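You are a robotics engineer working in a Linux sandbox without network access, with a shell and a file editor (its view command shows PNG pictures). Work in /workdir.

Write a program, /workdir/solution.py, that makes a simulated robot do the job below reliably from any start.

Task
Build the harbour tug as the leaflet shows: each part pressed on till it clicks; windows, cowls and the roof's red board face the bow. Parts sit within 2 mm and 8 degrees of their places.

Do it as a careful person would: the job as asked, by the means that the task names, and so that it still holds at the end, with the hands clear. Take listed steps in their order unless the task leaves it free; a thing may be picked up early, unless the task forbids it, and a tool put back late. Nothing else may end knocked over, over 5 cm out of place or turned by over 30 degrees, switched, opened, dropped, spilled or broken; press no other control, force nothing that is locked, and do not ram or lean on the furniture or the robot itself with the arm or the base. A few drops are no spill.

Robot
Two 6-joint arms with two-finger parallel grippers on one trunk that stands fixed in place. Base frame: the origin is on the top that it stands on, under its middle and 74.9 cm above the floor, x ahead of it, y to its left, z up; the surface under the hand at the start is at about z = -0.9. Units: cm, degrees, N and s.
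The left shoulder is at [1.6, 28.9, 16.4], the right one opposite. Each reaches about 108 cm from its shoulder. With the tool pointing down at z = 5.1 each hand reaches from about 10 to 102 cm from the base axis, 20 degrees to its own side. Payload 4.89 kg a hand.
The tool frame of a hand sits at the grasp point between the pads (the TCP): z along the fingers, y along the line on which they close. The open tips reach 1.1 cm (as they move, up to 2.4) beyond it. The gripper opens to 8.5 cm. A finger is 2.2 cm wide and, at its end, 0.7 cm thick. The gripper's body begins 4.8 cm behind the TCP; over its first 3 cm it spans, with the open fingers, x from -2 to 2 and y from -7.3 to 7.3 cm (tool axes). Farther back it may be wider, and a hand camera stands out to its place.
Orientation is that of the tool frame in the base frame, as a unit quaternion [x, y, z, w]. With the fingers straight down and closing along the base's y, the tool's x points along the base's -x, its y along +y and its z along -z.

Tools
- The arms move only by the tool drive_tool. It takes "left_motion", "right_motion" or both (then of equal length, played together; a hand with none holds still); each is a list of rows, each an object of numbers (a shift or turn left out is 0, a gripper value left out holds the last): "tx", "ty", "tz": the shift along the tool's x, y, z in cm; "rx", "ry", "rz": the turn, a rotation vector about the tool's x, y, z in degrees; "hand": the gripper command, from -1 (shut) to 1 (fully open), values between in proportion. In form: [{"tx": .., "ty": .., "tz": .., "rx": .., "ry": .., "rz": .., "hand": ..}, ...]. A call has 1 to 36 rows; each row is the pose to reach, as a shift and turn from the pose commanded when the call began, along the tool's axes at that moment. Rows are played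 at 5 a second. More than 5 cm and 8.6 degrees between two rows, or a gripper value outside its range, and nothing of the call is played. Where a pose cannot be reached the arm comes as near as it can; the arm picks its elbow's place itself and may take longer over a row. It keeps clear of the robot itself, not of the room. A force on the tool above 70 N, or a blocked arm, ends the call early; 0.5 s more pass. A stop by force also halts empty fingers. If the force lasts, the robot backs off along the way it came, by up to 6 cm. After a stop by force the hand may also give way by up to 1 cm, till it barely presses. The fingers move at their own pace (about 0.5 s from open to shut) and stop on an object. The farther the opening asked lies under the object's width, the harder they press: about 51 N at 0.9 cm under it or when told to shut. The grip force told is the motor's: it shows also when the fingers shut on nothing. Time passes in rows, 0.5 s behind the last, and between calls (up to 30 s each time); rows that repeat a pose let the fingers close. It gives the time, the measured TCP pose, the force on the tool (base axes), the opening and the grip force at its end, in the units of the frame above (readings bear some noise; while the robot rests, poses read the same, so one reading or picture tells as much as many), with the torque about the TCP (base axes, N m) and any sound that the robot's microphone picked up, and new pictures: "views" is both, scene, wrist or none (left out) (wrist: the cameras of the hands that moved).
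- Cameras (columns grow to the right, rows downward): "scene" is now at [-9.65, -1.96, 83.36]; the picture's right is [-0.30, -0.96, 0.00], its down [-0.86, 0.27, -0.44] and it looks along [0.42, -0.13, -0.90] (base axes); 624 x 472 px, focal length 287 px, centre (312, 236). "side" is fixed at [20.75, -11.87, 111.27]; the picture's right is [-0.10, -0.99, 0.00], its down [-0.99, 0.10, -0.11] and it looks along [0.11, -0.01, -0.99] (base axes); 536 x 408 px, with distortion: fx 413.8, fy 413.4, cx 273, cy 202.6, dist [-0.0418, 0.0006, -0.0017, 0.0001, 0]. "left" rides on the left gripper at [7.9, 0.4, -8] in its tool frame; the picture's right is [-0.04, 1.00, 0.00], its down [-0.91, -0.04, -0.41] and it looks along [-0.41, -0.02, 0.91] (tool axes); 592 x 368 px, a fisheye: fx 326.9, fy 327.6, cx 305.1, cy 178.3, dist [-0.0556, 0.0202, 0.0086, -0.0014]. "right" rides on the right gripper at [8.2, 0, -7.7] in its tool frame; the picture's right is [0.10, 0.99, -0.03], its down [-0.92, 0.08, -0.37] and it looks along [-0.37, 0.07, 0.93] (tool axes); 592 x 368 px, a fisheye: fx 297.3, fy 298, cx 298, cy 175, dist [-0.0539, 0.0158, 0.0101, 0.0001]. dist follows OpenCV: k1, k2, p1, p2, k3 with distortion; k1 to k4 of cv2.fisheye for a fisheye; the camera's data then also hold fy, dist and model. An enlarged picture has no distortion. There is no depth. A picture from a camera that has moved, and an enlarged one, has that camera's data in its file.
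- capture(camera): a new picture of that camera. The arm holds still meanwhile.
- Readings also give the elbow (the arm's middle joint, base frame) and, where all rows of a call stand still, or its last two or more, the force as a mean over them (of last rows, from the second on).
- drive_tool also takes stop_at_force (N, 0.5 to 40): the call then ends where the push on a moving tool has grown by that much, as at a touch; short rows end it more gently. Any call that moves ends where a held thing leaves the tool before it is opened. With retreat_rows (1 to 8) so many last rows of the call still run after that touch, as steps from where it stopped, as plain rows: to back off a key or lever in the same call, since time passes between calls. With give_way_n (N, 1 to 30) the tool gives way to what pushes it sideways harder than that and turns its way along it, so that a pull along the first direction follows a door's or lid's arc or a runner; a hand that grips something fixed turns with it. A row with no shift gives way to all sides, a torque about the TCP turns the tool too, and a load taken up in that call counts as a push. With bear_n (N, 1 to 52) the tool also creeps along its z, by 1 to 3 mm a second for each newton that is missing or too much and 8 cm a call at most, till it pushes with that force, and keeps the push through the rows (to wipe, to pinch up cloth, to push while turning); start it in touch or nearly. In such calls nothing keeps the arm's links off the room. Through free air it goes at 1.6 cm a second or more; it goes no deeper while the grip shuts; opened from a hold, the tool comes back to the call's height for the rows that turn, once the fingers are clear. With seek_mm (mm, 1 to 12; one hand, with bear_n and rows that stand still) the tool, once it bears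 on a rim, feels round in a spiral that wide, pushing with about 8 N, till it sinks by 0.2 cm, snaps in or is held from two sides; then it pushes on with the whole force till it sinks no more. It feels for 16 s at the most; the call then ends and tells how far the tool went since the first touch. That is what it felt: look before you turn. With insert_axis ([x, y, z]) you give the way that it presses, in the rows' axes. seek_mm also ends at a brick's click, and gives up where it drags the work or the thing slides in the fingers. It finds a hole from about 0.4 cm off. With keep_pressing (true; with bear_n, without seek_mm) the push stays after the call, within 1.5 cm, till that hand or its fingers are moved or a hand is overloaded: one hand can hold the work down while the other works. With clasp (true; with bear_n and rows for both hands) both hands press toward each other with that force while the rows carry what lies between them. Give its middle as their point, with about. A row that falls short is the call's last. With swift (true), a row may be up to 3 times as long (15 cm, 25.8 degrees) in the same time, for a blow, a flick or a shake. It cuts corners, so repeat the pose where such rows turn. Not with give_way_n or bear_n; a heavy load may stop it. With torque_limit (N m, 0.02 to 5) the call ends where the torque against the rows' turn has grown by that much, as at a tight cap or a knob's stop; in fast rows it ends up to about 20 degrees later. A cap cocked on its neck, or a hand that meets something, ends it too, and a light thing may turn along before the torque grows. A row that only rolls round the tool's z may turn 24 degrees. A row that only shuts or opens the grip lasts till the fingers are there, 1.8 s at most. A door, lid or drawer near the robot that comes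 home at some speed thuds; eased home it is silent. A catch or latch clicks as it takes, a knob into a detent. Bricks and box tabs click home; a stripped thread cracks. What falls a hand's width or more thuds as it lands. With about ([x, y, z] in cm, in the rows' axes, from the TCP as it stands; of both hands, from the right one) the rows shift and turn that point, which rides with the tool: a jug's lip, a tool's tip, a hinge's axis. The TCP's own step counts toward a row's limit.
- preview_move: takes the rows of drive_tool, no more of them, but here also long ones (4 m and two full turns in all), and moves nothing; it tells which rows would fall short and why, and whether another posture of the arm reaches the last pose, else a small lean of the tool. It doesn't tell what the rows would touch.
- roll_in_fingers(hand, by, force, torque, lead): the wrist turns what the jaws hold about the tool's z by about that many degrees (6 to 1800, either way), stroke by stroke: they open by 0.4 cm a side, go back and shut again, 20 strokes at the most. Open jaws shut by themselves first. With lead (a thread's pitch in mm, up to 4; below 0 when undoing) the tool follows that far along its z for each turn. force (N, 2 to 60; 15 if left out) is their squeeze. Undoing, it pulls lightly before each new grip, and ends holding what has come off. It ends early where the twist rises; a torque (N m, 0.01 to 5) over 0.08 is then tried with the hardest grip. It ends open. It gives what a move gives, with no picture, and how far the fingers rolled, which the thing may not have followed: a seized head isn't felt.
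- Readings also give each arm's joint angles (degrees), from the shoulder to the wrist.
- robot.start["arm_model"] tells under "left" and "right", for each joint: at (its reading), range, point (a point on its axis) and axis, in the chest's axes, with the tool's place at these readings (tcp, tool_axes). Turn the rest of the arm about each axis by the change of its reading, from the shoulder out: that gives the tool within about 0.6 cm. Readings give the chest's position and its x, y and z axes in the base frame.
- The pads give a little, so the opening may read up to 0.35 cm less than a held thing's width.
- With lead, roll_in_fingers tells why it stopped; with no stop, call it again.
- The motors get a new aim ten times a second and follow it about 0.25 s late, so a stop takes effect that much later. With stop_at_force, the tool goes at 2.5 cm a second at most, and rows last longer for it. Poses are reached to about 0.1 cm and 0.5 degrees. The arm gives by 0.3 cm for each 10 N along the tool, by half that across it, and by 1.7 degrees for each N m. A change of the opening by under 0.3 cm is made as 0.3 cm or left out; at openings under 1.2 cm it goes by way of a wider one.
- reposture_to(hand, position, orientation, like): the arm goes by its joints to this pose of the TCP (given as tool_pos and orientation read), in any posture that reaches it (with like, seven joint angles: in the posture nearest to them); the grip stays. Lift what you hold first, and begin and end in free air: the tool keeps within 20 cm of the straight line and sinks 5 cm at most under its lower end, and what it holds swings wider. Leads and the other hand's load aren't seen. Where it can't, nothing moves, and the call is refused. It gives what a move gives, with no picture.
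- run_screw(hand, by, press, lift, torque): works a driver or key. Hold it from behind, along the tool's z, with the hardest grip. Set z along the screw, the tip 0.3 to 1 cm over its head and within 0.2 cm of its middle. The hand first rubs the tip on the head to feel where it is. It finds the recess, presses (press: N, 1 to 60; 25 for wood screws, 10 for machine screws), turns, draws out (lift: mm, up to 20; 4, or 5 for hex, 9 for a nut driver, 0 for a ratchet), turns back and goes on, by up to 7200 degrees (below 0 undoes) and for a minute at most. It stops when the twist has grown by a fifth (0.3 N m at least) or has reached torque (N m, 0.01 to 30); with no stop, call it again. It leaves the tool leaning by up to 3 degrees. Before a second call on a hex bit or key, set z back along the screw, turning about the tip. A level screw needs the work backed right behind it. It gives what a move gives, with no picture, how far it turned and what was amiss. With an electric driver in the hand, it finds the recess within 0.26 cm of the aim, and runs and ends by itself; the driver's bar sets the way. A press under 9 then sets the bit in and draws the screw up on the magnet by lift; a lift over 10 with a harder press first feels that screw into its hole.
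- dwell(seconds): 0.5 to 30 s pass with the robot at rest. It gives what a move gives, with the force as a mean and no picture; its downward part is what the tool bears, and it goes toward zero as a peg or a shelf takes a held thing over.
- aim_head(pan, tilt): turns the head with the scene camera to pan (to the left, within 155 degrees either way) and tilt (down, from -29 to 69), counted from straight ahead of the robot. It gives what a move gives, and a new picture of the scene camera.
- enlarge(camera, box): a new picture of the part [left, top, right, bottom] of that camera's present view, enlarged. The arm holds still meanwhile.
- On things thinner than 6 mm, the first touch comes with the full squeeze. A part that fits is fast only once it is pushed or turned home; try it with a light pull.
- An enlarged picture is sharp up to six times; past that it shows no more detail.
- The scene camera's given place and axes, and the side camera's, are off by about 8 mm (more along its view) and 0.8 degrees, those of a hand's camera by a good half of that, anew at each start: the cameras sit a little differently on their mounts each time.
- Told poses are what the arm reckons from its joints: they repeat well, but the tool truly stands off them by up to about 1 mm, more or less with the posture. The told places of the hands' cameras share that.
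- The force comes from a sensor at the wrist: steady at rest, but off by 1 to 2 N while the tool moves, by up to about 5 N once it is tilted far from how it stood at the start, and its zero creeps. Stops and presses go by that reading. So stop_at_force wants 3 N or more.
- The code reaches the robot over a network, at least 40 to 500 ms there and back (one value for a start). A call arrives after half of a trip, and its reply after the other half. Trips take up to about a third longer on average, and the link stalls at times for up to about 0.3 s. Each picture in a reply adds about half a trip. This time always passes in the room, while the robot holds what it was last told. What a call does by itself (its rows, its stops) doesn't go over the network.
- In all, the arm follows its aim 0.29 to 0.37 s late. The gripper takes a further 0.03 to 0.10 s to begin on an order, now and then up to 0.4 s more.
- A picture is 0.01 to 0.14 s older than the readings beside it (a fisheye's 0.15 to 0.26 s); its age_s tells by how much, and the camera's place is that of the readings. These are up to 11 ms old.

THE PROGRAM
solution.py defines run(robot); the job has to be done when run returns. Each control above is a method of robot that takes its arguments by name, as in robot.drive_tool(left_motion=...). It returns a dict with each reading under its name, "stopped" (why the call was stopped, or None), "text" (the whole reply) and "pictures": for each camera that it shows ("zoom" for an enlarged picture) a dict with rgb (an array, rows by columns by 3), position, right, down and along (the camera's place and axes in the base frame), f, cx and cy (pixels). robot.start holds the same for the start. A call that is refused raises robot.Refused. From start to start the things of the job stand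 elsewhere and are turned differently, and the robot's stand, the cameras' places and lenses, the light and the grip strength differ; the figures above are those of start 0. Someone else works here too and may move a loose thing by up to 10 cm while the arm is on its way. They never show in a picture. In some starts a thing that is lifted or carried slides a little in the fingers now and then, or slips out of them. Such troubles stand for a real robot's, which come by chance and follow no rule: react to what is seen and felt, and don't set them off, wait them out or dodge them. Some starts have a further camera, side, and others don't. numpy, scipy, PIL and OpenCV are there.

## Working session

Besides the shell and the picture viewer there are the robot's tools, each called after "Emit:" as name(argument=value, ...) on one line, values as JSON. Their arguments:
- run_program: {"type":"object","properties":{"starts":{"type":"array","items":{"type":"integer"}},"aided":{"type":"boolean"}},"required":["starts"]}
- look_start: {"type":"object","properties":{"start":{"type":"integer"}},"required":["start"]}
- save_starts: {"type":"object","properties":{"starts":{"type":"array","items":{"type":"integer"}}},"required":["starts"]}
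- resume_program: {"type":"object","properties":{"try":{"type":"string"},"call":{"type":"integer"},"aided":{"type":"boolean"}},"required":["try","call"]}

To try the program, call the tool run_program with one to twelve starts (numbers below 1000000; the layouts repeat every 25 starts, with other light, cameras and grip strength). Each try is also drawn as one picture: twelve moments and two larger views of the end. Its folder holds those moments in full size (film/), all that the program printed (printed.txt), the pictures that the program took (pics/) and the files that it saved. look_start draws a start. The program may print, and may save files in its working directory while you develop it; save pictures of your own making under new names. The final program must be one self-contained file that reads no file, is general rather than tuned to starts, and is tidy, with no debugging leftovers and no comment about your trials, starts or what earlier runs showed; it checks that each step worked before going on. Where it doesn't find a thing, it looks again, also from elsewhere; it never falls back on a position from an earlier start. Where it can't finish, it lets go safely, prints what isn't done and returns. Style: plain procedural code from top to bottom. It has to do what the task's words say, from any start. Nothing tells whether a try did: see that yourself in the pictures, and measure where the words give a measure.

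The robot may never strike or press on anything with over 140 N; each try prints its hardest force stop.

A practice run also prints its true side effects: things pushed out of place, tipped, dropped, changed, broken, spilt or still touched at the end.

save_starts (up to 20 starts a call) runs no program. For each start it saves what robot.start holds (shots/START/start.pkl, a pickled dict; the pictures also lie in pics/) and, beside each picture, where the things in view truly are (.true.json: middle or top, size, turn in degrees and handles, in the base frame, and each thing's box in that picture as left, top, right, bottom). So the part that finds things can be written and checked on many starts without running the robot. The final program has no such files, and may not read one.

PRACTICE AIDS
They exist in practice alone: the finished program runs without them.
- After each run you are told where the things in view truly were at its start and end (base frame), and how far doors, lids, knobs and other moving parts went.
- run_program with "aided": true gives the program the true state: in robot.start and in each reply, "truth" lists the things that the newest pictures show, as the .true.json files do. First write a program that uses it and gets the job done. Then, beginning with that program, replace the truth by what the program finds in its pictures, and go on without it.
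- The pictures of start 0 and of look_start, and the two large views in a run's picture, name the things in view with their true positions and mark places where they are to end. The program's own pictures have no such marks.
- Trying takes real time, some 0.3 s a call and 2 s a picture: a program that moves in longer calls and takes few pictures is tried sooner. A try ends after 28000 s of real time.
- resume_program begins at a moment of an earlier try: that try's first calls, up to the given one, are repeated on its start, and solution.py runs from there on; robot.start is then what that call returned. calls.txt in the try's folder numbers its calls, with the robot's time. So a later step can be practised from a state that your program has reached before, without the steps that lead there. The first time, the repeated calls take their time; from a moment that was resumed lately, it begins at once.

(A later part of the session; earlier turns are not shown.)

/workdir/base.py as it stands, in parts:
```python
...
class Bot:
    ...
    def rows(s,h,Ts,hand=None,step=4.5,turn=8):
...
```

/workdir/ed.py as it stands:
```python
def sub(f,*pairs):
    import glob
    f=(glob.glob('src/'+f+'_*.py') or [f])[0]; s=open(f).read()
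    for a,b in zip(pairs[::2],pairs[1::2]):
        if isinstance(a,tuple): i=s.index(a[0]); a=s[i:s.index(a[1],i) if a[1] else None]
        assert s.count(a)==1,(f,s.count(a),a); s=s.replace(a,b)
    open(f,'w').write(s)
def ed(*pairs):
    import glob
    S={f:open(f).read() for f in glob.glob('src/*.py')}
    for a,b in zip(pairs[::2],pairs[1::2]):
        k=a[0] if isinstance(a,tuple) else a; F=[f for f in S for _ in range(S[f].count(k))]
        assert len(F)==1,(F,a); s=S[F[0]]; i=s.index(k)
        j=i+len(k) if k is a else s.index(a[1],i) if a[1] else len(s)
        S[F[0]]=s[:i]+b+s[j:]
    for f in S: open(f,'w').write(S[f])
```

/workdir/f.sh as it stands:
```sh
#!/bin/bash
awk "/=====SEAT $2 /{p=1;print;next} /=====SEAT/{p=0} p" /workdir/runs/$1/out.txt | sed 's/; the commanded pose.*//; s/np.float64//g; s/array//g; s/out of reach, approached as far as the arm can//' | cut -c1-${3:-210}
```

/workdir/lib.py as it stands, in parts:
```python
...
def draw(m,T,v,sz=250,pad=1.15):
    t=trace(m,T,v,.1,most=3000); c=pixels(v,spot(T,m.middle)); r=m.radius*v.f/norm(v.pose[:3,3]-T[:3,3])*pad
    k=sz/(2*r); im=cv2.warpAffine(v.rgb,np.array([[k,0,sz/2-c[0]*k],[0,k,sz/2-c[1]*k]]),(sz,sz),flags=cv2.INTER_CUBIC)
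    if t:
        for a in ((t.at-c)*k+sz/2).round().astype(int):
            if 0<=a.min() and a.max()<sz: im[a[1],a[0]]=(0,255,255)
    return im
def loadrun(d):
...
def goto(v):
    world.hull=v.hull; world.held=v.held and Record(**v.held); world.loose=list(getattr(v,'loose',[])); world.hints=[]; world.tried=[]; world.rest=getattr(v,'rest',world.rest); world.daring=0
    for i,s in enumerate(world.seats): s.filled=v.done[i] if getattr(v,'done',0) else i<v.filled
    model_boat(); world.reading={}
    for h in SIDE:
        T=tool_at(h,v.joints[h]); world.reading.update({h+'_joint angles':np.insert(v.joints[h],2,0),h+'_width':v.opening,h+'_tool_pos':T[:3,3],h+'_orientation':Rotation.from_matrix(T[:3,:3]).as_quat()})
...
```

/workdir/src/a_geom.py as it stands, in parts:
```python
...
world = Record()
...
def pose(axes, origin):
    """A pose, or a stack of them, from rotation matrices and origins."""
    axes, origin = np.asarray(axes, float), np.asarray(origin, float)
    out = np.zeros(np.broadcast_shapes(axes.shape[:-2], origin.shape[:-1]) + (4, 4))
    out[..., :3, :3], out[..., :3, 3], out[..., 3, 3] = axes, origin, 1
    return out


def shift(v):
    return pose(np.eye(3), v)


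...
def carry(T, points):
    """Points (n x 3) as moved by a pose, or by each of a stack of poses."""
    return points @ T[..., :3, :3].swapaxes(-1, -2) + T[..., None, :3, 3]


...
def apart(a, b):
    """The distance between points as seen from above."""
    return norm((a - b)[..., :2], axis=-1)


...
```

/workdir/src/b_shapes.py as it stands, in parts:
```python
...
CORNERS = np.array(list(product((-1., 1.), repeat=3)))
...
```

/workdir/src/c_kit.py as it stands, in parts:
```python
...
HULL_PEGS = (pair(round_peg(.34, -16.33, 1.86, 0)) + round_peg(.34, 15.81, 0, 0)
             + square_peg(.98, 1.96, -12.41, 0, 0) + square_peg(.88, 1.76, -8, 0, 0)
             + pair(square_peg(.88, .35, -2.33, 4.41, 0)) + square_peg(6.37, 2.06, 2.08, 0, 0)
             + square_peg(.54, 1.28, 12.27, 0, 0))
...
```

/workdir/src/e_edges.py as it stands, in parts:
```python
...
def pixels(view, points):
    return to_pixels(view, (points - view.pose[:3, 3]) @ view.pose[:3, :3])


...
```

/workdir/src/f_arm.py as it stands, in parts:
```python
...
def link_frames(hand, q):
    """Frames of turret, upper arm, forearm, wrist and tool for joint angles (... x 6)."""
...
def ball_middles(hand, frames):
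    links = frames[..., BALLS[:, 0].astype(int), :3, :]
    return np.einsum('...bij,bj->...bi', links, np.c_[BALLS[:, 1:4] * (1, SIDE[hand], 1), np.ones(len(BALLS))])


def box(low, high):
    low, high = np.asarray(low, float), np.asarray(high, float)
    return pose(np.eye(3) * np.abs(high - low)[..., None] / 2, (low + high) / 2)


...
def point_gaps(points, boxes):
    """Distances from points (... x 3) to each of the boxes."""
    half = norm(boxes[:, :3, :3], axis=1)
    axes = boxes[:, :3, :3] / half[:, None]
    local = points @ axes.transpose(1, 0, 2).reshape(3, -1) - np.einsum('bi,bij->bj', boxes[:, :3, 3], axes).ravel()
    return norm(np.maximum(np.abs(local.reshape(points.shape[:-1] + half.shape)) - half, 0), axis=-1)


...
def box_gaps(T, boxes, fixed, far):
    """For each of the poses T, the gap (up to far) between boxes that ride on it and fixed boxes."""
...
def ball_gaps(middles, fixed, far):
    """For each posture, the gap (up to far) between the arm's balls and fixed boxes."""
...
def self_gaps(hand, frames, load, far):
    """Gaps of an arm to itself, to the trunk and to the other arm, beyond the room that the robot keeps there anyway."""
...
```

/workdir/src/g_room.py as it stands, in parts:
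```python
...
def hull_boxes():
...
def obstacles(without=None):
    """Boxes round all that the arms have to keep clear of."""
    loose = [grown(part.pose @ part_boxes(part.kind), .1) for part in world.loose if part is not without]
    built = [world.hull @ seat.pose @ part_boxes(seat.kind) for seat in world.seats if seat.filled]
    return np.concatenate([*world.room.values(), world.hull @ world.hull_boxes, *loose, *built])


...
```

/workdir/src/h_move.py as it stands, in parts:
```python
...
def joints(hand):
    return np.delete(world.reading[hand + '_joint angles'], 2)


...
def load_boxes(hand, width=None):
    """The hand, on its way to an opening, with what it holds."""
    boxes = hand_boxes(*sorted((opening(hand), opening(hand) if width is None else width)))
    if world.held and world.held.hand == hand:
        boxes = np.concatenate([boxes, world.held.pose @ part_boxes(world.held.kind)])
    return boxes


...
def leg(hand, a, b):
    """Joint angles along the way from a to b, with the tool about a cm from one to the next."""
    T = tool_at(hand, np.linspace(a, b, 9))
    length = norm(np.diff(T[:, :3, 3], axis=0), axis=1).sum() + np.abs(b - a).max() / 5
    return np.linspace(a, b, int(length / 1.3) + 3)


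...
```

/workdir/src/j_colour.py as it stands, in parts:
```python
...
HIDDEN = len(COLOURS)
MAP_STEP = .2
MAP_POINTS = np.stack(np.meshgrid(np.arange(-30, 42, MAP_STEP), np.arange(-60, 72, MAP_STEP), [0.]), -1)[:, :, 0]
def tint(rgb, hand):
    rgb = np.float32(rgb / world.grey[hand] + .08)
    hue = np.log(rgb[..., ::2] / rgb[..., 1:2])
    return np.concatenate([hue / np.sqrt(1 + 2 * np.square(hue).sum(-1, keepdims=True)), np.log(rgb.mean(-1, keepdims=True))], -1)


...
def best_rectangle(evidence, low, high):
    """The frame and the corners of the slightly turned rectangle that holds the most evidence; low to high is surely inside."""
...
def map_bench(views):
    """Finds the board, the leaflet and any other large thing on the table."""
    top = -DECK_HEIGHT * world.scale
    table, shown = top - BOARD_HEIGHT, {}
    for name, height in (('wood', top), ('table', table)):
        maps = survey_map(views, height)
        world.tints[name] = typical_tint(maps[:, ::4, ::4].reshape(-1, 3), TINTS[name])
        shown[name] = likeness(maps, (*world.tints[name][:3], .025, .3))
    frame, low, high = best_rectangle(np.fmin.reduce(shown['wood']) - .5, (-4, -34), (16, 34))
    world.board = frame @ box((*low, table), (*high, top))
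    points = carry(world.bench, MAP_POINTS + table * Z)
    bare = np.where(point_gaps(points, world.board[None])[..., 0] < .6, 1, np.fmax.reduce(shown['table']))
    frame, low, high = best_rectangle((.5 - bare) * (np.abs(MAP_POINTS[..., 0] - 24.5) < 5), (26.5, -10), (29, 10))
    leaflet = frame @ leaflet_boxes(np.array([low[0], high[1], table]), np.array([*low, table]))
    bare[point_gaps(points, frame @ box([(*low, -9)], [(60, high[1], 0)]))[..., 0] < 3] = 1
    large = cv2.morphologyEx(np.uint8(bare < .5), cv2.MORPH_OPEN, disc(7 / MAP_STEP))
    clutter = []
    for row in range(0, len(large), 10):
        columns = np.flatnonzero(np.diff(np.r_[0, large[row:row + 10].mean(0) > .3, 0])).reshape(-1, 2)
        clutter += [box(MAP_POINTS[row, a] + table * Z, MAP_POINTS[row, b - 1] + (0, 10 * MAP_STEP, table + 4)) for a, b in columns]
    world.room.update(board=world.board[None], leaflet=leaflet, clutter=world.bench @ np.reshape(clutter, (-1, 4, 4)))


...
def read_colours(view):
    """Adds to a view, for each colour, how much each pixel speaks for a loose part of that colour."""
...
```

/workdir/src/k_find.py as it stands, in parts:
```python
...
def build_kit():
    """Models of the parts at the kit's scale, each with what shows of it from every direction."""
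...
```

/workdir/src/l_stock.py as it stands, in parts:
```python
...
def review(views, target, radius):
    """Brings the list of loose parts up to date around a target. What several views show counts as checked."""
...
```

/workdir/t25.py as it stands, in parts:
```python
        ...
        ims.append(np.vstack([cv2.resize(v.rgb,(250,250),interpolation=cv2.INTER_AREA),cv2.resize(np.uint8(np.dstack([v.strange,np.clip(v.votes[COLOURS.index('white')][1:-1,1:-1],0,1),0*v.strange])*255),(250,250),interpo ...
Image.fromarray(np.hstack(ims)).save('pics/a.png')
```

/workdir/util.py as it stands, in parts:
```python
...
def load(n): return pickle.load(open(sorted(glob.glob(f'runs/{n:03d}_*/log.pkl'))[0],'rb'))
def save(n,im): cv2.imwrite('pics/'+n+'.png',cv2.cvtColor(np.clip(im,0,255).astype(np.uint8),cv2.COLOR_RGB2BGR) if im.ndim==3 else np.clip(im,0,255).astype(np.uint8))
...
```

```bash
cd /workdir && grep -n heard runs/022_start102/out.txt | tail -8 | cut -c1-250; grep -E "SEAT|END" runs/022_start102/out.txt | tr '\n' ' '; echo; grep -E "SURVEY" runs/022_start102/out.txt | head -3 | cut -c1-900; ./f.sh 022_start102 1 | grep -E "INSPECT|SCAN" | head -30 | cut -c1-200
```

```text
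1623: #1371 3504.8 bear_down<press_home<fill l 3 [25.65, 2.94, 14.32] F [-0.5, 3.3, 23.2] w 0.0 heard: snap
1694: #1424 3616.1 bear_down<press_home<fill r 3 [25.62, -2.92, 13.68] F [-0.9, -3.0, 23.5] w 0.0 heard: snap
1734: #1452 3675.6 bear_down<press_home<fill l 3 [25.53, 2.91, 15.0] F [-0.8, 2.9, 31.1] w 0.0 heard: snap
1792: #1496 3777.1 bear_down<press_home<fill l 3 [25.52, -1.47, 21.88] F [-0.2, 1.9, 33.3] w 0.0 heard: snap
1846: #1536 3901.9 travel<aim_at<fill r 2 [32.71, -9.3, 15.4] F [-1.0, -2.0, 0.7] w 2.08 heard: thud
1907: #1580 4001.8 bear_down<press_home<fill r 3 [25.56, -4.43, 15.97] F [-2.4, -3.2, 30.6] w 0.0 heard: snap, pop
1908: #1581 4003.2 bear_down<press_home<fill r 3 [25.56, -4.42, 15.96] F [-4.1, -4.6, 41.1] w 0.0 heard: pop
1909: #1582 4004.7 bear_down<press_home<fill r 3 [25.57, -4.43, 15.95] F [-6.1, -3.9, 50.9] w 0.0 heard: snap
=====SEAT 0 bollard call 90 cpu 69 =====SEAT 1 bollard call 193 cpu 153 =====SEAT 2 bollard call 394 cpu 407 =====SEAT 3 life raft call 540 cpu 612 =====SEAT 4 life raft call 585 cpu 620 =====SEAT 5 windlass call 710 cpu 743 =====SEAT 6 hatch call 762 cpu 751 =====SEAT 7 winch call 829 cpu 801 =====SEAT 8 lifeboat call 904 cpu 817 =====SEAT 9 deckhouse call 1144 cpu 983 =====SEAT 10 cowl call 1174 cpu 990 =====SEAT 11 cowl call 1218 cpu 997 =====SEAT 12 red light call 1244 cpu 1000 =====SEAT 13 green light call 1271 cpu 1003 =====SEAT 14 wheelhouse call 1298 cpu 1006 =====SEAT 15 smokestack call 1328 cpu 1009 =====SEAT 16 roof call 1373 cpu 1020 =====SEAT 17 crown call 1426 cpu 1026 =====SEAT 18 mast call 1454 cpu 1031 =====SEAT 19 beacon call 1498 cpu 1038 END cpu 1068 
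SURVEY 21 [('beaco', 47, -23, 54), ('bolla', 18, 44, 17), ('bolla', 13, -27, 59), ('cowl', 21, 42, 66), ('cowl', 44, 16, 28), ('crown', 39, 44, 57), ('deckh', 41, 4, 74), ('green', 38, -15, 70), ('hatch', 42, -9, 51), ('life ', 39, 51, 33), ('life ', 26, -41, 64), ('lifeb', 48, 41, 83), ('mast', 34, 50, 78), ('mast', 34, 49, 42), ('red l', 22, 57, 49), ('red l', 38, -24, 72), ('roof', 44, -34, 73), ('smoke', 21, 34, 67), ('wheel', 31, -21, 58), ('winch', 42, 32, 51), ('windl', 21, -41, 66)]
SURVEY 20 [('beaco', 47, -23, 57), ('bolla', 18, 45, 19), ('bolla', 31, 24, 17), ('cowl', 44, 16, 37), ('cowl', 42, -34, 36), ('crown', 39, 44, 60), ('deckh', 41, 4, 83), ('green', 38, -15, 70), ('hatch', 42, -9, 72), ('life ', 39, 51, 34), ('life ', 26, -42, 59), ('lifeb', 48, 41, 83), ('mast', 35, 50, 83), ('red l', 22, 43, 54), ('red l', 39, -24, 74), ('roof', 44, -34, 63), ('smoke', 20, 35, 71), ('wheel', 31, -21, 58), ('winch', 42, 32, 51), ('windl', 21, -41, 66)]
SURVEY 17 [('beaco', 47, -23, 61), ('cowl', 21, 42, 61), ('cowl', 44, 16, 62), ('crown', 39, 44, 48), ('deckh', 41, 4, 83), ('green', 38, -15, 70), ('hatch', 42, -9, 74), ('life ', 26, -42, 59), ('life ', 39, 51, 37), ('lifeb', 48, 41, 83), ('mast', 35, 50, 83), ('red l', 39, -24, 74), ('roof', 44, -34, 76), ('smoke', 20, 35, 71), ('wheel', 31, -21, 58), ('winch', 42, 32, 51), ('windl', 21, -41, 66)]
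INSPECT bollard [18.11 44.36  0.6 ] -> []
SCAN [18.11 44.36  0.6 ] [('mast', 35, 50, 83), ('red l', 22, 43, 54), ('smoke', 20, 35, 71), ('cowl', 21, 42, 77)] HINTS [('wheel', 21, 29, 36), ('wheel', 19, 32, 19), ('wheel', 22, 31, 22), ('winch'
INSPECT cowl [ 41.93 -33.83   2.42] -> [('roof', ([ 43.94, -34.35,   1.15]), (0.84), 0.91)]
INSPECT red light [22.44 42.69  1.5 ] -> [('cowl', ([21.34, 41.98,  0.94]), (0.84), 0.73)]
INSPECT bollard [39.14 43.11  1.06] -> [('crown', ([38.98, 43.77,  0.99]), (0.94), 0.52)]
INSPECT bollard [  0.26 -33.23   0.61] -> []
INSPECT bollard [ -0.21 -36.43   0.61] -> []
INSPECT bollard [ 12.01 -49.97   0.18] -> []
INSPECT bollard [  0.67 -33.27   0.18] -> []
INSPECT bollard [ 66.45 -13.92   0.2 ] -> []
INSPECT bollard [  0.87 -35.38   0.07] -> []
INSPECT bollard [40.96 -6.14  1.  ] -> [('hatch', ([41.79, -8.9 ,  1.33]), (0.96), 0.77)]
INSPECT bollard [67.49 24.34  0.07] -> []
INSPECT bollard [ 12.73 -50.55   0.14] -> []
INSPECT bollard [ 13.2  -57.39   0.44] -> []
```

View /workdir/runs/022_start102/film.png

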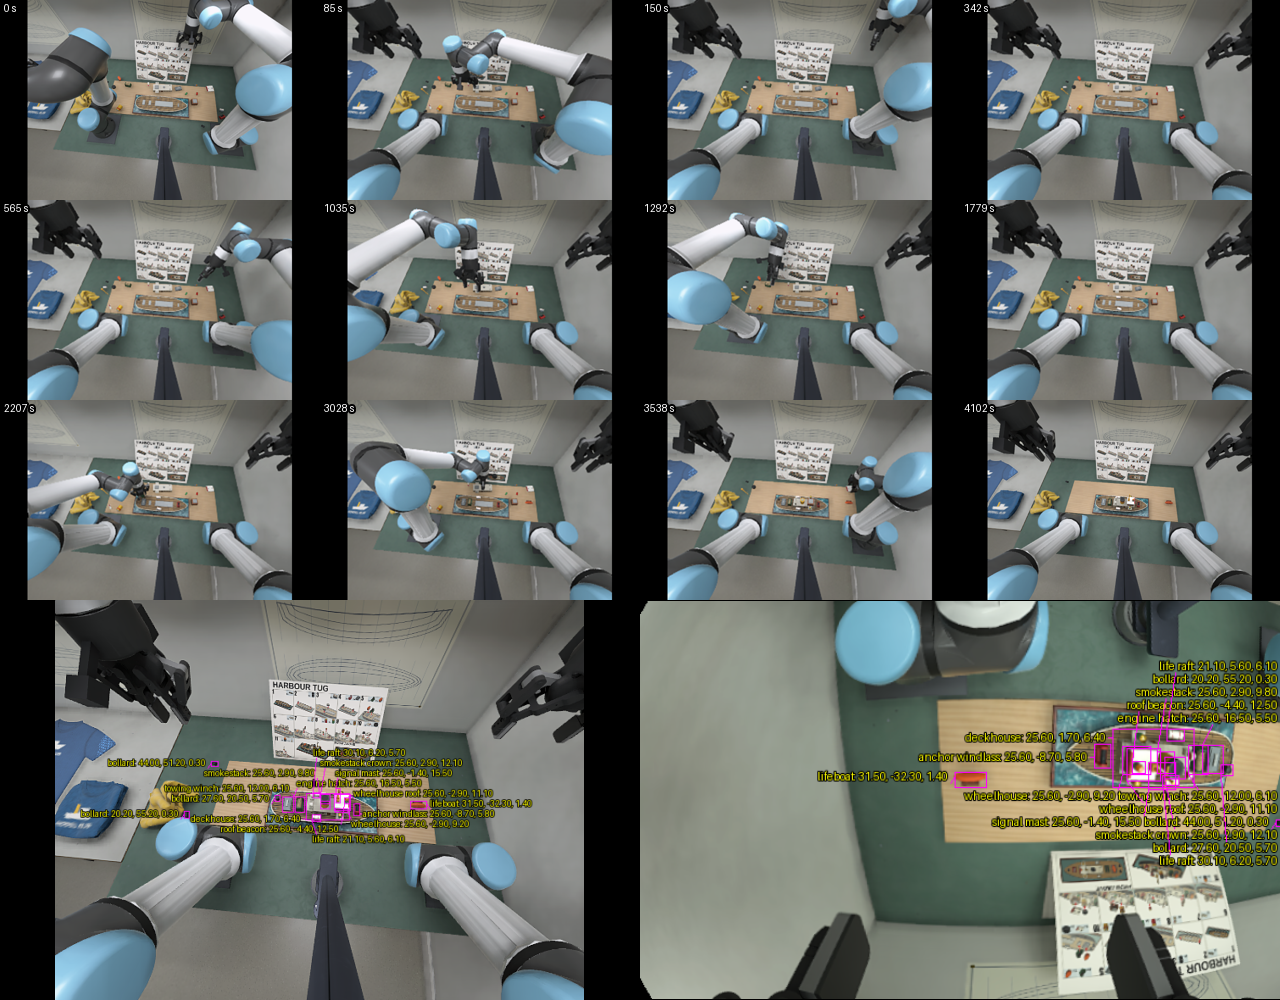

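```bash
cd /workdir && cat > t27.py <<'EOF'
from lib import *
from PIL import Image
# usage: t27.py run "[(x,y,z),...]" first last [count]  -> crops of all photos that show a point, with strange map
V=loadrun('runs/'+sys.argv[1]); build_kit(); rows=[]; N=int(sys.argv[5]) if len(sys.argv)>5 else 8; S=1280//max(N,6); R=float(sys.argv[6]) if len(sys.argv)>6 else 7
for p in eval(sys.argv[2]):
    p=np.array(p,float); ims=[]
    for v in V[int(sys.argv[3]):int(sys.argv[4])]:
        c=pixels(v,p)
        if c.min()>5 and c.max()<len(v.rgb)-5 and len(ims)<N:
            goto(v); read_colours(v); r=R*v.f/norm(v.pose[:3,3]-p); k=S/(2*r); M=np.array([[k,0,S/2-c[0]*k],[0,k,S/2-c[1]*k]])
            a=cv2.warpAffine(v.rgb,M,(S,S)); b=cv2.warpAffine(np.uint8(255*np.dstack([v.strange,np.clip(v.votes[6:].max(0)[1:-1,1:-1],0,1),0*v.strange])),M*(2,2,1),(S,S))
            cv2.putText(a,str(v.n),(3,14),0,.5,(255,255,0)); ims.append(np.vstack([a,b]))
    ims+=[np.zeros((2*S,S,3),np.uint8)]*(N-len(ims)); rows.append(np.hstack(ims))
Image.fromarray(np.vstack(rows)).save('pics/a.png')
EOF
export OMP_NUM_THREADS=1; rm -f pics/a.png; python t27.py 022_start102 "[(44,51.2,.3),(20.2,55.2,.3)]" 13 140
```

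```text
(no output)
```

View /workdir/pics/a.png

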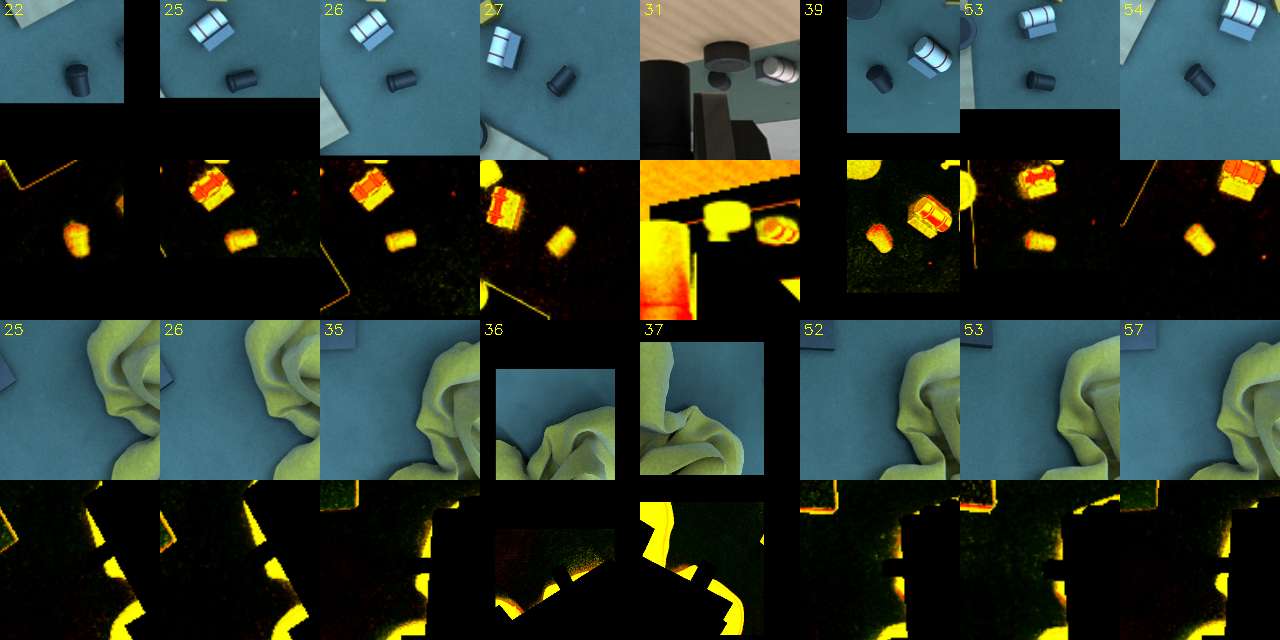

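```bash
cd /workdir && export OMP_NUM_THREADS=1; rm -f pics/a.png; python t27.py 022_start102 "[(17.8,44.5,1.1),(25.6,20,5)]" 1 140; cat > /tmp/t.py <<'EOF'
import sys; sys.path.insert(0,'/workdir')
from lib import *
V=loadrun('runs/022_start102'); build_kit(); print(world.grey,world.tints['wood'],world.tints['table'])
for n in (22,25,26,27,53,54):
    v=V[n]; goto(v); read_colours(v); c=pixels(v,np.array([44,51.2,.3])).astype(int)
    print(n,v.rgb[c[1]-4:c[1]+4,c[0]-4:c[0]+4].mean((0,1)),v.tints[c[1]//2-2:c[1]//2+2,c[0]//2-2:c[0]//2+2].mean((0,1)),v.votes[6:8,c[1]//2,c[0]//2],np.median(v.rgb,(0,1)))
for d in sorted(glob.glob('runs/02*'))+sorted(glob.glob('runs/019*')):
    D=pickle.load(open(d+'/log.pkl','rb')); print(d,D['grey'])
EOF
python /tmp/t.py
```

```text
{'left': array([126., 187., 231.]), 'right': array([145., 151., 156.])} (np.float32(0.15314072), np.float32(-0.18085985), np.float32(-0.07961419), 0.016, 0.22) (np.float32(-0.13961774), np.float32(-0.06503796), np.float32(-0.58367676), 0.016, 0.22)
22 [37.156 59.531 76.562] [-0.067  0.036 -0.984] [-0.004  0.04 ] [115. 150. 159.]
25 [35.672 56.797 73.797] [-0.09   0.042 -1.156] [-0.11  -0.221] [ 61. 107. 114.]
26 [41.594 65.906 85.234] [-0.082  0.041 -0.993] [-0.096 -0.076] [ 68. 118. 126.]
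27 [45.344 70.359 89.906] [-0.055  0.03  -0.868] [0.536 0.684] [ 60. 107. 122.]
53 [35.906 58.172 74.828] [-0.072  0.032 -1.018] [0.036 0.072] [ 64. 112. 122.]
54 [50.578 76.844 98.859] [-0.028  0.032 -0.729] [0.873 1.027] [ 66. 116. 133.]
runs/020_start36 {'left': array([177., 179., 182.]), 'right': array([174., 173., 169.])}
runs/020_start38 {'left': array([167., 180., 172.]), 'right': array([167., 185., 185.])}
runs/020_start41 {'left': array([161., 164., 171.]), 'right': array([145., 147., 153.])}
runs/020_start57 {'left': array([150., 141., 140.]), 'right': array([167., 161., 162.])}
runs/021_start100 {'left': array([131., 144., 139.]), 'right': array([134., 140., 134.])}
runs/021_start101 {'left': array([160., 170., 167.]), 'right': array([157., 173., 171.])}
runs/021_start107 {'left': array([178., 176., 173.]), 'right': array([144., 148., 150.])}
runs/021_start111 {'left': array([155., 164., 166.]), 'right': array([166., 172., 172.])}
runs/022_start102 {'left': array([126., 187., 231.]), 'right': array([145., 151., 156.])}
runs/022_start103 {'left': array([179., 187., 187.]), 'right': array([178., 184., 172.])}
runs/019_start0 {'left': array([174., 170., 174.]), 'right': array([184., 176., 175.])}
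runs/019_start41 {'left': array([161., 163., 171.]), 'right': array([144., 146., 152.])}
```

View /workdir/pics/a.png

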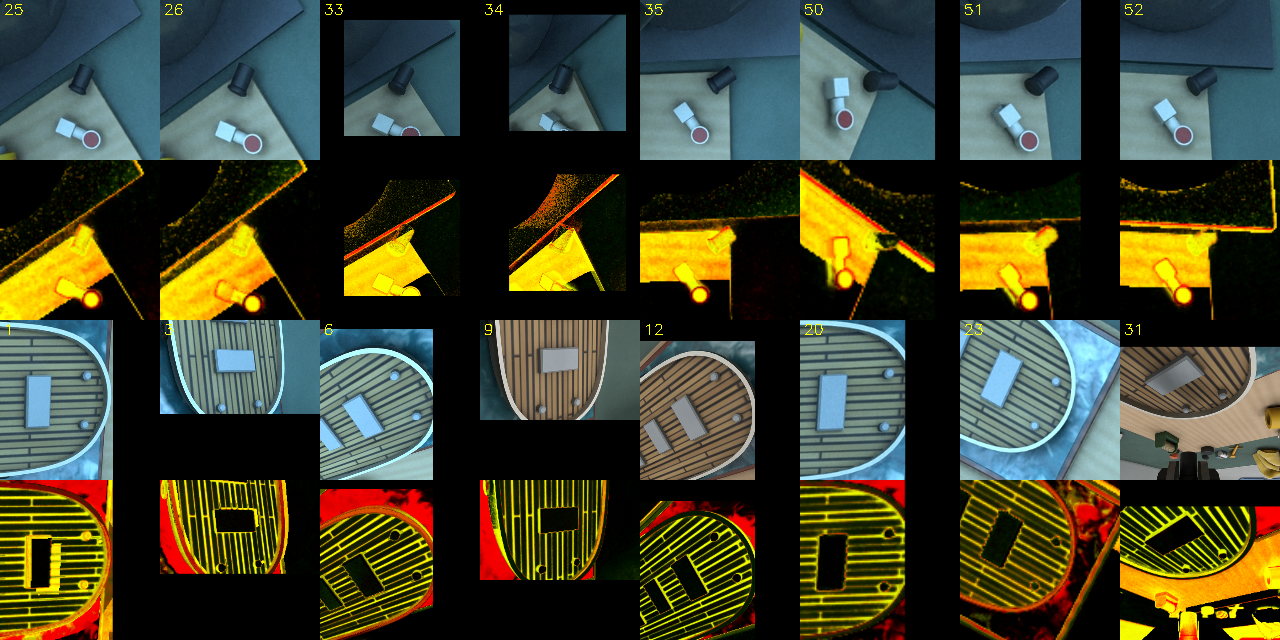

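```bash
cd /workdir && cat > /tmp/e.py <<'EOF'
import sys; sys.path.insert(0,'/workdir')
from ed import *
ed('''    rgb = np.float32(rgb / world.grey[hand] + .08)
''','''    is_clipped, rgb = rgb > 248, np.float32(1.08 * (rgb + SRGB_TOE) / (world.grey[hand] + SRGB_TOE))
    rgb = np.where(is_clipped, rgb.max(-1, keepdims=True), rgb)
''','MAP_STEP = .2','SRGB_TOE, MAP_STEP = 14., .2')
EOF
python /tmp/e.py; cat > /tmp/t.py <<'EOF'
import sys; sys.path.insert(0,'/workdir')
from lib import *
V=loadrun('runs/022_start102'); build_kit(); goto(V[13])
print(carry(world.board,CORNERS)[::2]); map_bench(V[13:28]); print(carry(world.board,CORNERS)[::2],world.tints['wood'],world.tints['table'])
world.loose=[]; t=time.time()
for v in V[13:28][::-1]: review([v],v.target,22)
print(time.time()-t,[(p.kind[:5],*p.middle[:2].round().astype(int).tolist(),int(100*p.belief)) for p in sorted(world.loose,key=lambda p:p.kind)])
review(V[33:35],V[33].target,3); print([(p.kind,p.middle,p.support,p.votes) for p in world.loose if p.checked])
V=loadrun('runs/022_start103'); build_kit(); goto(V[21]); h='right'
q=leg(h,joints(h),world.rest[h])[::4]; load=load_boxes(h); fr=link_frames(h,q)
print(np.c_[q,fr[:,4,:3,3],box_gaps(fr[:,4],load,obstacles(),9),ball_gaps(ball_middles(h,fr),obstacles(),9),self_gaps(h,fr,load,9)].round(1))
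EOF
export OMP_NUM_THREADS=1; python /tmp/t.py
```

```text
[[ 21.367 -37.885  -0.552]
 [ 21.574  45.115  -0.552]
 [ 45.567 -37.946  -0.552]
 [ 45.774  45.054  -0.552]]
[[ 21.367 -37.885  -0.552]
 [ 21.574  45.115  -0.552]
 [ 45.767 -37.946  -0.552]
 [ 45.974  45.054  -0.552]] (np.float32(0.15222298), np.float32(-0.18509082), np.float32(-0.09025162), 0.016, 0.22) (np.float32(-0.12295356), np.float32(-0.07294013), np.float32(-0.5783838), 0.016, 0.22)
45.784661531448364 [('beaco', 47, -23, 56), ('bolla', 44, 51, 50), ('bolla', 13, -27, 62), ('cowl', 21, 42, 46), ('cowl', 42, -34, 28), ('crown', 39, 44, 79), ('deckh', 41, 4, 59), ('green', 22, 57, 54), ('green', 38, -15, 68), ('hatch', 42, -9, 56), ('life ', 39, 51, 43), ('life ', 26, -41, 60), ('lifeb', 48, 41, 84), ('mast', 35, 50, 80), ('mast', 34, 49, 39), ('red l', 38, -24, 66), ('roof', 44, -34, 70), ('smoke', 21, 34, 65), ('wheel', 31, -21, 59), ('winch', 42, 32, 50), ('windl', 21, -41, 65)]
[('bollard', array([17.776, 44.608,  1.083]), np.float64(0.7921761803333723), np.float64(0.5727366941081897))]
[[ 30.5  31.6  46.2  65.4  96.7 -28.5  56.8   0.2  35.3   6.4   2.2   5.7]
 [ 28.5  26.8  48.5  63.8  96.2 -26.2  55.4  -2.9  38.7   7.8  -1.1   5.7]
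 [ 26.5  22.   50.7  62.1  95.7 -23.9  53.7  -6.   41.9   9.   -4.3   5.7]
 [ 24.5  17.2  53.   60.5  95.2 -21.7  51.7  -8.9  44.9   9.   -5.5   5.7]
 [ 22.4  12.4  55.2  58.8  94.8 -19.4  49.3 -11.8  47.5   7.6  -5.5   5.8]
 [ 20.4   7.6  57.5  57.2  94.3 -17.1  46.7 -14.5  49.8   5.4  -5.5   5.9]
 [ 18.4   2.8  59.8  55.6  93.8 -14.8  43.9 -16.9  51.7   4.   -5.5   6. ]
 [ 16.4  -2.   62.   53.9  93.3 -12.6  40.8 -19.2  53.4   2.8  -5.3   6.1]
 [ 14.4  -6.8  64.3  52.3  92.8 -10.3  37.6 -21.3  54.7   1.9  -4.5   6.3]
 [ 12.4 -11.6  66.5  50.7  92.3  -8.   34.3 -23.1  55.7   1.2  -1.    6.5]
 [ 10.3 -16.4  68.8  49.   91.8  -5.7  30.9 -24.6  56.4   1.8   2.6   6.7]
 [  8.3 -21.2  71.   47.4  91.3  -3.5  27.4 -25.9  56.7   5.4   6.2   6.9]
 [  6.3 -26.   73.3  45.7  90.9  -1.2  24.  -26.9  56.7   9.    9.    7. ]
 [  4.3 -30.8  75.6  44.1  90.4   1.1  20.5 -27.6  56.4   9.    9.    7.2]]
```

```bash
cd /workdir && cat > /tmp/e.py <<'EOF'
import sys; sys.path.insert(0,'/workdir')
from ed import *
ed(("    frame, low, high = best_rectangle(np.fmin","    bare = np.where"),'''    points = carry(world.bench, MAP_POINTS + table * Z)
    in_open = point_gaps(points, world.hull @ world.hull_boxes[[-len(HULL_PEGS) - 1]])[..., 0] > 3
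    frame, low, high = best_rectangle((np.fmin.reduce(shown['wood']) - .4) * in_open, (-4, -34), (16, 34))
    world.board = frame @ box((*low, table), (*high, top))
''')
EOF
python /tmp/e.py; ./f.sh 022_start102 8 | grep -E "PLAN|INSPECT|TROUBLE|fit pick" | cut -c1-200 | head -50; ./f.sh 022_start102 8 | grep photo | awk '{printf "%s:%s ",$2,substr($3,1,12)}'
```

```text
INSPECT lifeboat [47.55 40.89  0.64] -> [('lifeboat', ([47.35, 41.  ,  1.01]), (0.94), 0.85)]
PLAN fit lifeboat [47.35 41.    1.01] up [-0.17 -0.22  0.96] l 16/0 c-1.6 play 1.2 slant 0.0 w 2.18 from [48.17 40.96  3.83] to [25.6  16.46  9.91]
   fit pick_up part sup 0.86 d [-0.05 -0.02 -0.02] r [-0.3  0.1 -0. ]
!! TROUBLE drive the lifeboat slipped out of the fingers
INSPECT lifeboat [34.98 26.91  1.62] -> [('lifeboat', ([35.03, 26.94,  1.45]), (0.66), 0.57)]
PLAN fit none lifeboat [35.03 26.94  1.45] [-0.25  0.04 -0.97]
PLAN detour lifeboat [35.03 26.94  1.45] up [-0.25  0.04 -0.97] l 7/7 c32.5 play 1.2 slant 0.0 w 3.39 from [35.37 27.23  4.27] to [40.08 31.73  5.56]
   fit pick_up part sup 0.61 d [-0.   -0.02 -0.03] r [ 1.  -0.9  0.4]
INSPECT lifeboat [39.6  31.75  1.53] -> [('lifeboat', ([38.91, 32.  ,  1.41]), (0.67), 0.56)]
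PLAN fit none lifeboat [38.91 32.    1.41] [-0.32  0.01 -0.95]
PLAN detour lifeboat [38.91 32.    1.41] up [-0.32  0.01 -0.95] l 41/44v c32.0 play 1.2 slant 0.0 w 3.39 from [40.15 31.55  4.49] to [41.74 33.86  2.98]
   fit pick_up part sup 0.52 d [0.02 0.03 0.01] r [ 0.4  0.  -0.5]
INSPECT lifeboat [39.61 31.83  1.53] -> [('lifeboat', ([39.71, 31.81,  1.41]), (0.66), 0.78)]
PLAN fit none lifeboat [39.71 31.81  1.41] [-0.98  0.02  0.22]
PLAN detour lifeboat [39.71 31.81  1.41] up [-0.98  0.02  0.22] l 2/0 c29.4 play 1.2 slant 0.0 w 3.39 from [40.97 33.1   3.06] to [39.64 29.92  3.02]
   fit pick_up part sup 0.80 d [ 0.02  0.05 -0.08] r [ 0.9 -0.8 -0.5]
INSPECT lifeboat [39.62 31.75  1.49] -> [('lifeboat', ([39.58, 32.05,  1.31]), (0.6), 0.66)]
PLAN fit none lifeboat [39.58 32.05  1.31] [0.98 0.04 0.2 ]
PLAN detour lifeboat [39.58 32.05  1.31] up [0.98 0.04 0.2 ] l 4/6v c29.6 play 1.2 slant 0.0 w 3.39 from [39.51 30.28  3.3 ] to [40.96 30.45  3.32]
   fit pick_up part sup 0.44 d [0.04 0.06 0.02] r [-0.3  0.1  0.3]
INSPECT lifeboat [39.65 31.8   1.46] -> [('lifeboat', ([39.75, 31.7 ,  1.24]), (0.59), 0.74)]
PLAN fit none lifeboat [39.75 31.7   1.24] [0.99 0.03 0.11]
PLAN detour lifeboat [39.75 31.7   1.24] up [0.99 0.03 0.11] l 2/6 c29.8 play 1.2 slant 0.0 w 3.39 from [40.94 30.38  3.14] to [41.07 30.34  3.06]
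   fit pick_up part sup 0.61 d [ 0.04 -0.07  0.02] r [-0.6 -0.2  1.4]
INSPECT lifeboat [39.69 31.75  1.42] -> [('lifeboat', ([39.55, 31.91,  1.49]), (0.66), 0.7)]
PLAN fit none lifeboat [39.55 31.91  1.49] [-1.   -0.01  0.09]
PLAN detour lifeboat [39.55 31.91  1.49] up [-1.   -0.01  0.09] l 10/0 c30.5 play 1.2 slant 0.0 w 3.39 from [40.66 30.77  3.28] to [40.95 33.08  2.94]
   fit pick_up part sup 0.41 d [ 0.12 -0.08 -0.02] r [ 0.  -0.1  1.2]
!! TROUBLE pick_up the lifeboat is no longer where it was
INSPECT lifeboat [39.55 31.91  1.49] -> [('lifeboat', ([39.31, 31.69,  0.48]), (0.66), 0.77)]
PLAN fit none lifeboat [39.31 31.69  0.48] [-0.99  0.1   0.03]
PLAN detour lifeboat [39.31 31.69  0.48] up [-0.99  0.1   0.03] r 8/6v c31.6 play 1.2 slant 0.0 w 3.39 from [40.48 30.95  3.21] to [38.28 30.41  3.79]
   fit pick_up part sup 0.26 d [ 0.09 -0.1   0.  ] r [0.1 0.  1.6]
!! TROUBLE pick_up the lifeboat is no longer where it was
INSPECT lifeboat [39.31 31.69  0.48] -> [('lifeboat', ([39.56, 31.9 ,  1.28]), (0.6), 0.75)]
PLAN fit none lifeboat [39.56 31.9   1.28] [-0.99 -0.01  0.14]
PLAN detour lifeboat [39.56 31.9   1.28] up [-0.99 -0.01  0.14] r 0/6 c30.6 play 1.2 slant 0.0 w 3.39 from [40.74 30.72  3.36] to [39.64 29.9   3.32]
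   fit pick_up part sup 0.57 d [ 0.11 -0.09  0.  ] r [ 0.7  0.8 -0.5]
INSPECT lifeboat [39.62 31.76  1.38] -> []
INSPECT lifeboat [39.6  31.91  1.31] -> [('lifeboat', ([39.62, 31.9 ,  1.44]), (0.71), 0.73)]
PLAN fit none lifeboat [39.62 31.9   1.44] [-0.99  0.02  0.1 ]
PLAN detour lifeboat [39.62 31.9   1.44] up [-0.99  0.02  0.1 ] r 9/0 c30.6 play 1.2 slant 0.0 w 3.39 from [39.63 30.29  3.21] to [41.49 31.77  2.94]
   fit pick_up part sup 0.32 d [ 0.03  0.09 -0.01] r [0.5 0.  0.9]
!! TROUBLE pick_up the lifeboat is no longer where it was
INSPECT lifeboat [39.62 31.9   1.44] -> [('lifeboat', ([39.52, 31.93,  1.27]), (0.61), 0.79)]
PLAN fit none lifeboat [39.52 31.93  1.27] [-0.99 -0.02  0.1 ]
PLAN detour lifeboat [39.52 31.93  1.27] up [-0.99 -0.02  0.1 ] l 16/8 c30.8 play 1.2 slant 0.0 w 3.39 from [39.46 30.54  3.25] to [37.99 31.77  3.18]
   fit pick_up part sup 0.46 d [ 0.06 -0.04 -0.05] r [-1.   0.   0.1]
INSPECT lifeboat [39.65 31.79  1.39] -> [('lifeboat', ([39.69, 31.81,  1.35]), (0.65), 0.74)]
PLAN fit none lifeboat [39.69 31.81  1.35] [-1.   -0.    0.06]
296:look<inspect 297:look<inspect 298:pick_up<fill 299:look<scan<re 300:look<inspect 301:look<inspect 302:pick_up<rela 303:look<inspect 304:look<inspect 305:pick_up<rela 306:look<inspect 307:look<inspect 308:pick_up<rela 309:look<inspect 310:look<inspect 311:pick_up<rela 312:look<inspect 313:look<inspect 314:pick_up<rela 315:look<inspect 316:look<inspect 317:pick_up<rela 318:look<inspect 319:look<inspect 320:pick_up<rela 321:look<inspect 322:look<inspect 323:pick_up<rela 324:look<inspect 325:look<inspect 326:look<scan<lo 327:look<inspect 328:look<inspect 329:pick_up<rela 330:look<inspect 331:look<inspect 332:pick_up<rela 333:look<inspect 334:look<inspect 335:pick_up<rela 336:look<inspect 337:look<inspect 338:look<inspect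 339:look<inspect 340:pick_up<rela 341:look<inspect 342:look<inspect 343:look<scan<lo 344:look<inspect 345:look<inspect 346:pick_up<rela 347:look<inspect 348:look<inspect 349:pick_up<rela 
```

```bash
cd /workdir && cat > t28.py <<'EOF'
from lib import *
from PIL import Image
# usage: t28.py run "[n,...]" kind : inspection pairs n,n+1 with the fit that the run made (from the next photo's loose list) or, with -r, anew
V=loadrun('runs/'+sys.argv[1]); build_kit(); ims=[]
for n in eval(sys.argv[2]):
    goto(V[n]); vs=V[n:n+2]
    if '-r' in sys.argv: review(vs,vs[0].target,3); L=world.loose
    else: L=V[n+2].loose
    C=[p for p in L if p.kind==sys.argv[3]]
    p=min(C,key=lambda p:apart(p.middle,vs[0].target)) if C else Record(kind=sys.argv[3],pose=shift(vs[0].target),middle=vs[0].target,support=0,votes=0)
    print(n,p.middle,p.pose[2,:3],round(p.support,2),round(float(p.votes),2))
    ims.append(np.vstack([draw(world.kit[p.kind],p.pose,v,300,float(sys.argv[4]) if len(sys.argv)>4 and sys.argv[4][0]!='-' else 1.2) for v in vs]))
Image.fromarray(np.hstack(ims)).save('pics/a.png')
EOF
export OMP_NUM_THREADS=1; rm -f pics/a.png; python t28.py 022_start102 "[300,306,309,315]" lifeboat
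```

```text
300 [35.033 26.942  1.454] [-0.247  0.038 -0.968] 0.66 0.57
306 [39.712 31.812  1.414] [-0.976  0.024  0.218] 0.66 0.78
309 [39.58  32.053  1.314] [0.98  0.038 0.197] 0.6 0.66
315 [39.551 31.905  1.487] [-0.996 -0.011  0.087] 0.66 0.7
```

View /workdir/pics/a.png

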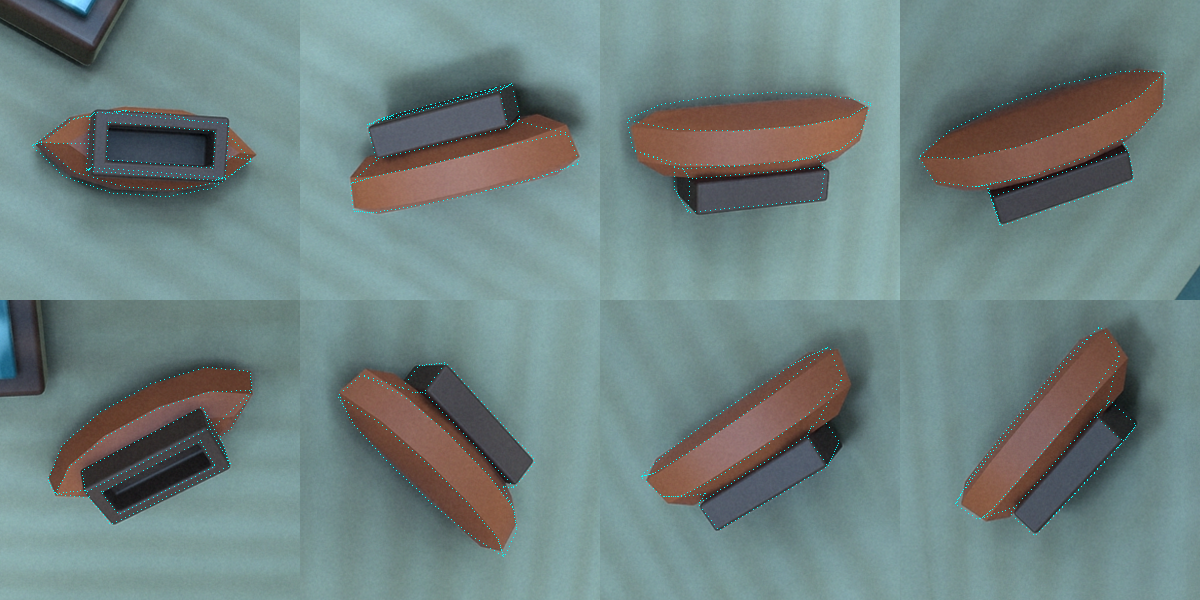

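```bash
cd /workdir && cat fitkit.py | head -60; cat > /tmp/t.py <<'EOF'
import sys; sys.path.insert(0,'/workdir')
from lib import *
from PIL import Image
V=loadrun('runs/022_start102'); build_kit(); ims=[]
for n in (296,301,306,309,310,341):
    v=V[n]; c=pixels(v,v.target); r=3.8*v.f/norm(v.pose[:3,3]-v.target); S=420; k=S/(2*r); M=np.array([[k,0,S/2-c[0]*k],[0,k,S/2-c[1]*k]])
    ims.append(np.uint8(np.clip((cv2.warpAffine(v.rgb,M,(S,S))+14.)/(world.grey[v.hand]+14)*230-14,0,255)))
Image.fromarray(np.vstack([np.hstack(ims[:3]),np.hstack(ims[3:])])).save('pics/a.png')
EOF
export OMP_NUM_THREADS=1; rm -f pics/a.png; python /tmp/t.py
```

```text
import re,sys,pickle,json
import util as U
G={}
for f in ('a_geom','b_shapes','d_model','e_edges'): exec(open(f'src/{f}.py').read(),globals())
PEG,CHAMFER,HALF=.57,.11,12
from kit0 import SRC
L=pickle.load(open('d7.pkl','rb'))
def mkview(p): return Record(rgb=p['rgb'],f=p['f'],centre=np.array([p['cx'],p['cy']])-.5,pose=U.campose(p),blurs={})
def lying(az,roll,tilt=90): return turn(Z,az)@turn(Y,tilt)@turn(Z,roll)
INIT=dict(hull=((31.15,-10.05,4.08),turn(Z,-89.6)),deckhouse=((45.8,-10,1.63),turn(Z,90)),winch=((44,1.2,1.5),turn(Z,-19)),hatch=((44.8,-21.5,.9),turn(Z,-90)),lifeboat=((16,23.3,.2),turn(Z,-96)),
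 windlass=((41.8,-44.5,.9),lying(127,0,102)),wheelhouse=((18.6,-52.6,.7),turn(Z,163)),roof=((48.1,-38.4,.8),turn(Z,2)),mast=((55.9,19.3,-.4),lying(80,0,93)),
 beacon=((30.5,-48.5,.7),0),stack=((43.8,30.2,1.45),0),crown=((31.6,28.2,.6),turn(Z,0)),bollard=((27.5,20.8,.7),0),raft=((33.8,19.6,.7),90),cowl=((30.9,14.9,.63),180),light=((49.8,-47.3,.65),0))
def draw(m,T,v,sz=250,pad=1.15):
    t=trace(m,T,v,.1,most=3000); c=pixels(v,spot(T,m.middle)); r=m.radius*v.f/norm(v.pose[:3,3]-T[:3,3])*pad
    k=sz/(2*r); im=cv2.warpAffine(v.rgb,np.array([[k,0,sz/2-c[0]*k],[0,k,sz/2-c[1]*k]]),(sz,sz),flags=cv2.INTER_CUBIC)
    if t:
        for a in ((t.at-c)*k+sz/2).round().astype(int):
            if 0<=a.min() and a.max()<sz: im[a[1],a[0]]=(0,255,255)
    return im
def fit(name,src,views,T,iters=(2.5,2,1.5,1.2,1),reach=.25):
    global PEG,CHAMFER
    pat=r'(?<![\d.])\d+\.\d{1,3}(?!\d)'
    lits=sorted(set(re.findall(pat,src))); p0=np.array([float(a) for a in lits]+[PEG,CHAMFER]); p=p0.copy()
    code=compile('('+re.sub(pat,lambda m:'P[%d]'%lits.index(m.group()),src)+')','s','eval')
    def solids(p):
        global PEG,CHAMFER
        PEG,CHAMFER=p[-2:]; return eval(code,globals(),{'P':p})
    for w in iters:
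        S=solids(p); m=build_model(S,spacing=.08)
        dV=[]
        for k in range(len(p)):
            q=p.copy();q[k]+=1e-4; dV.append([(a[1]-b[1])/1e-4 for a,b in zip(solids(q),S)])
        solids(p)
        D=np.zeros((len(m.edge),len(p),3))
        for s,(c,pts) in enumerate(S):
            e=faces_and_edges(pts)[2]; idx=np.flatnonzero(m.edge_solid==s); A=pts[e[:,0]];B=pts[e[:,1]]
            t=np.clip(((m.edge[idx,None]-A)*(B-A)).sum(2)/((B-A)**2).sum(1),0,1); d=norm(A+t[...,None]*(B-A)-m.edge[idx,None],axis=2); j=d.argmin(1); t=t[np.arange(len(idx)),j][:,None]
            for k in range(len(p)): D[idx,k]=dV[k][s][e[j,0]]*(1-t)+dV[k][s][e[j,1]]*t
        n=len(p)+6+3*len(views); Js=[];rs=[];ws=[]
        for i,v in enumerate(views):
            t=trace(m,T,v,reach,most=1500,others=OTH.get(name,()))
            if not t: continue
            pl,me=nearest_edges(t.strength,np.zeros(len(t.at)),w*1.5)
            J=np.zeros((len(pl),n)); J[:,:len(p)]=np.einsum('nkj,nj->nk',D[t.index]@T[:3,:3].T,t.slope[:,:3]); J[:,len(p):len(p)+6]=t.slope; J[:,len(p)+6+3*i:len(p)+9+3*i]=-t.slope[:,:3]
            Js.append(J);rs.append(pl);ws.append(me)
        J=np.vstack(Js);r=np.concatenate(rs);wt=np.concatenate(ws)*.3
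        pri=np.r_[np.full(len(p)-2,1/.06**2),[1/(.05 if name in('hull','deckhouse') else .0001)**2]*2,np.full(6,1.),np.full(3*len(views),1/.02**2)]
        cur=np.r_[p-p0,np.zeros(6),np.concatenate([v.pose[:3,3]-v.p0 for v in views])]
        x=np.linalg.solve((J.T*wt)@J+np.diag(pri),(J.T*wt)@r-pri*cur)
        p+=x[:len(p)]; T=nudge(x[len(p):len(p)+6],spot(T,m.middle))@T
        for i,v in enumerate(views): v.pose[:3,3]+=x[len(p)+6+3*i:len(p)+9+3*i]
    m=build_model(solids(p),spacing=.05)
    return re.sub(pat,lambda a:'%.2f'%p[lits.index(a.group())],src),m,T,np.minimum(wt/.3/.25,1).mean()
OTH={}
if __name__=='__main__':
  out={};ims=[];poses={}
  for name in (sys.argv[1:] or SRC):
    views=[mkview(p) for p in L if p['tag'][0] in ((name,) if name!='hull' else('stern','mid','bow'))]
    for v in views: v.p0=v.pose[:3,3].copy()
    m=build_model(eval('('+SRC[name]+')')); c,R=INIT[name]
```

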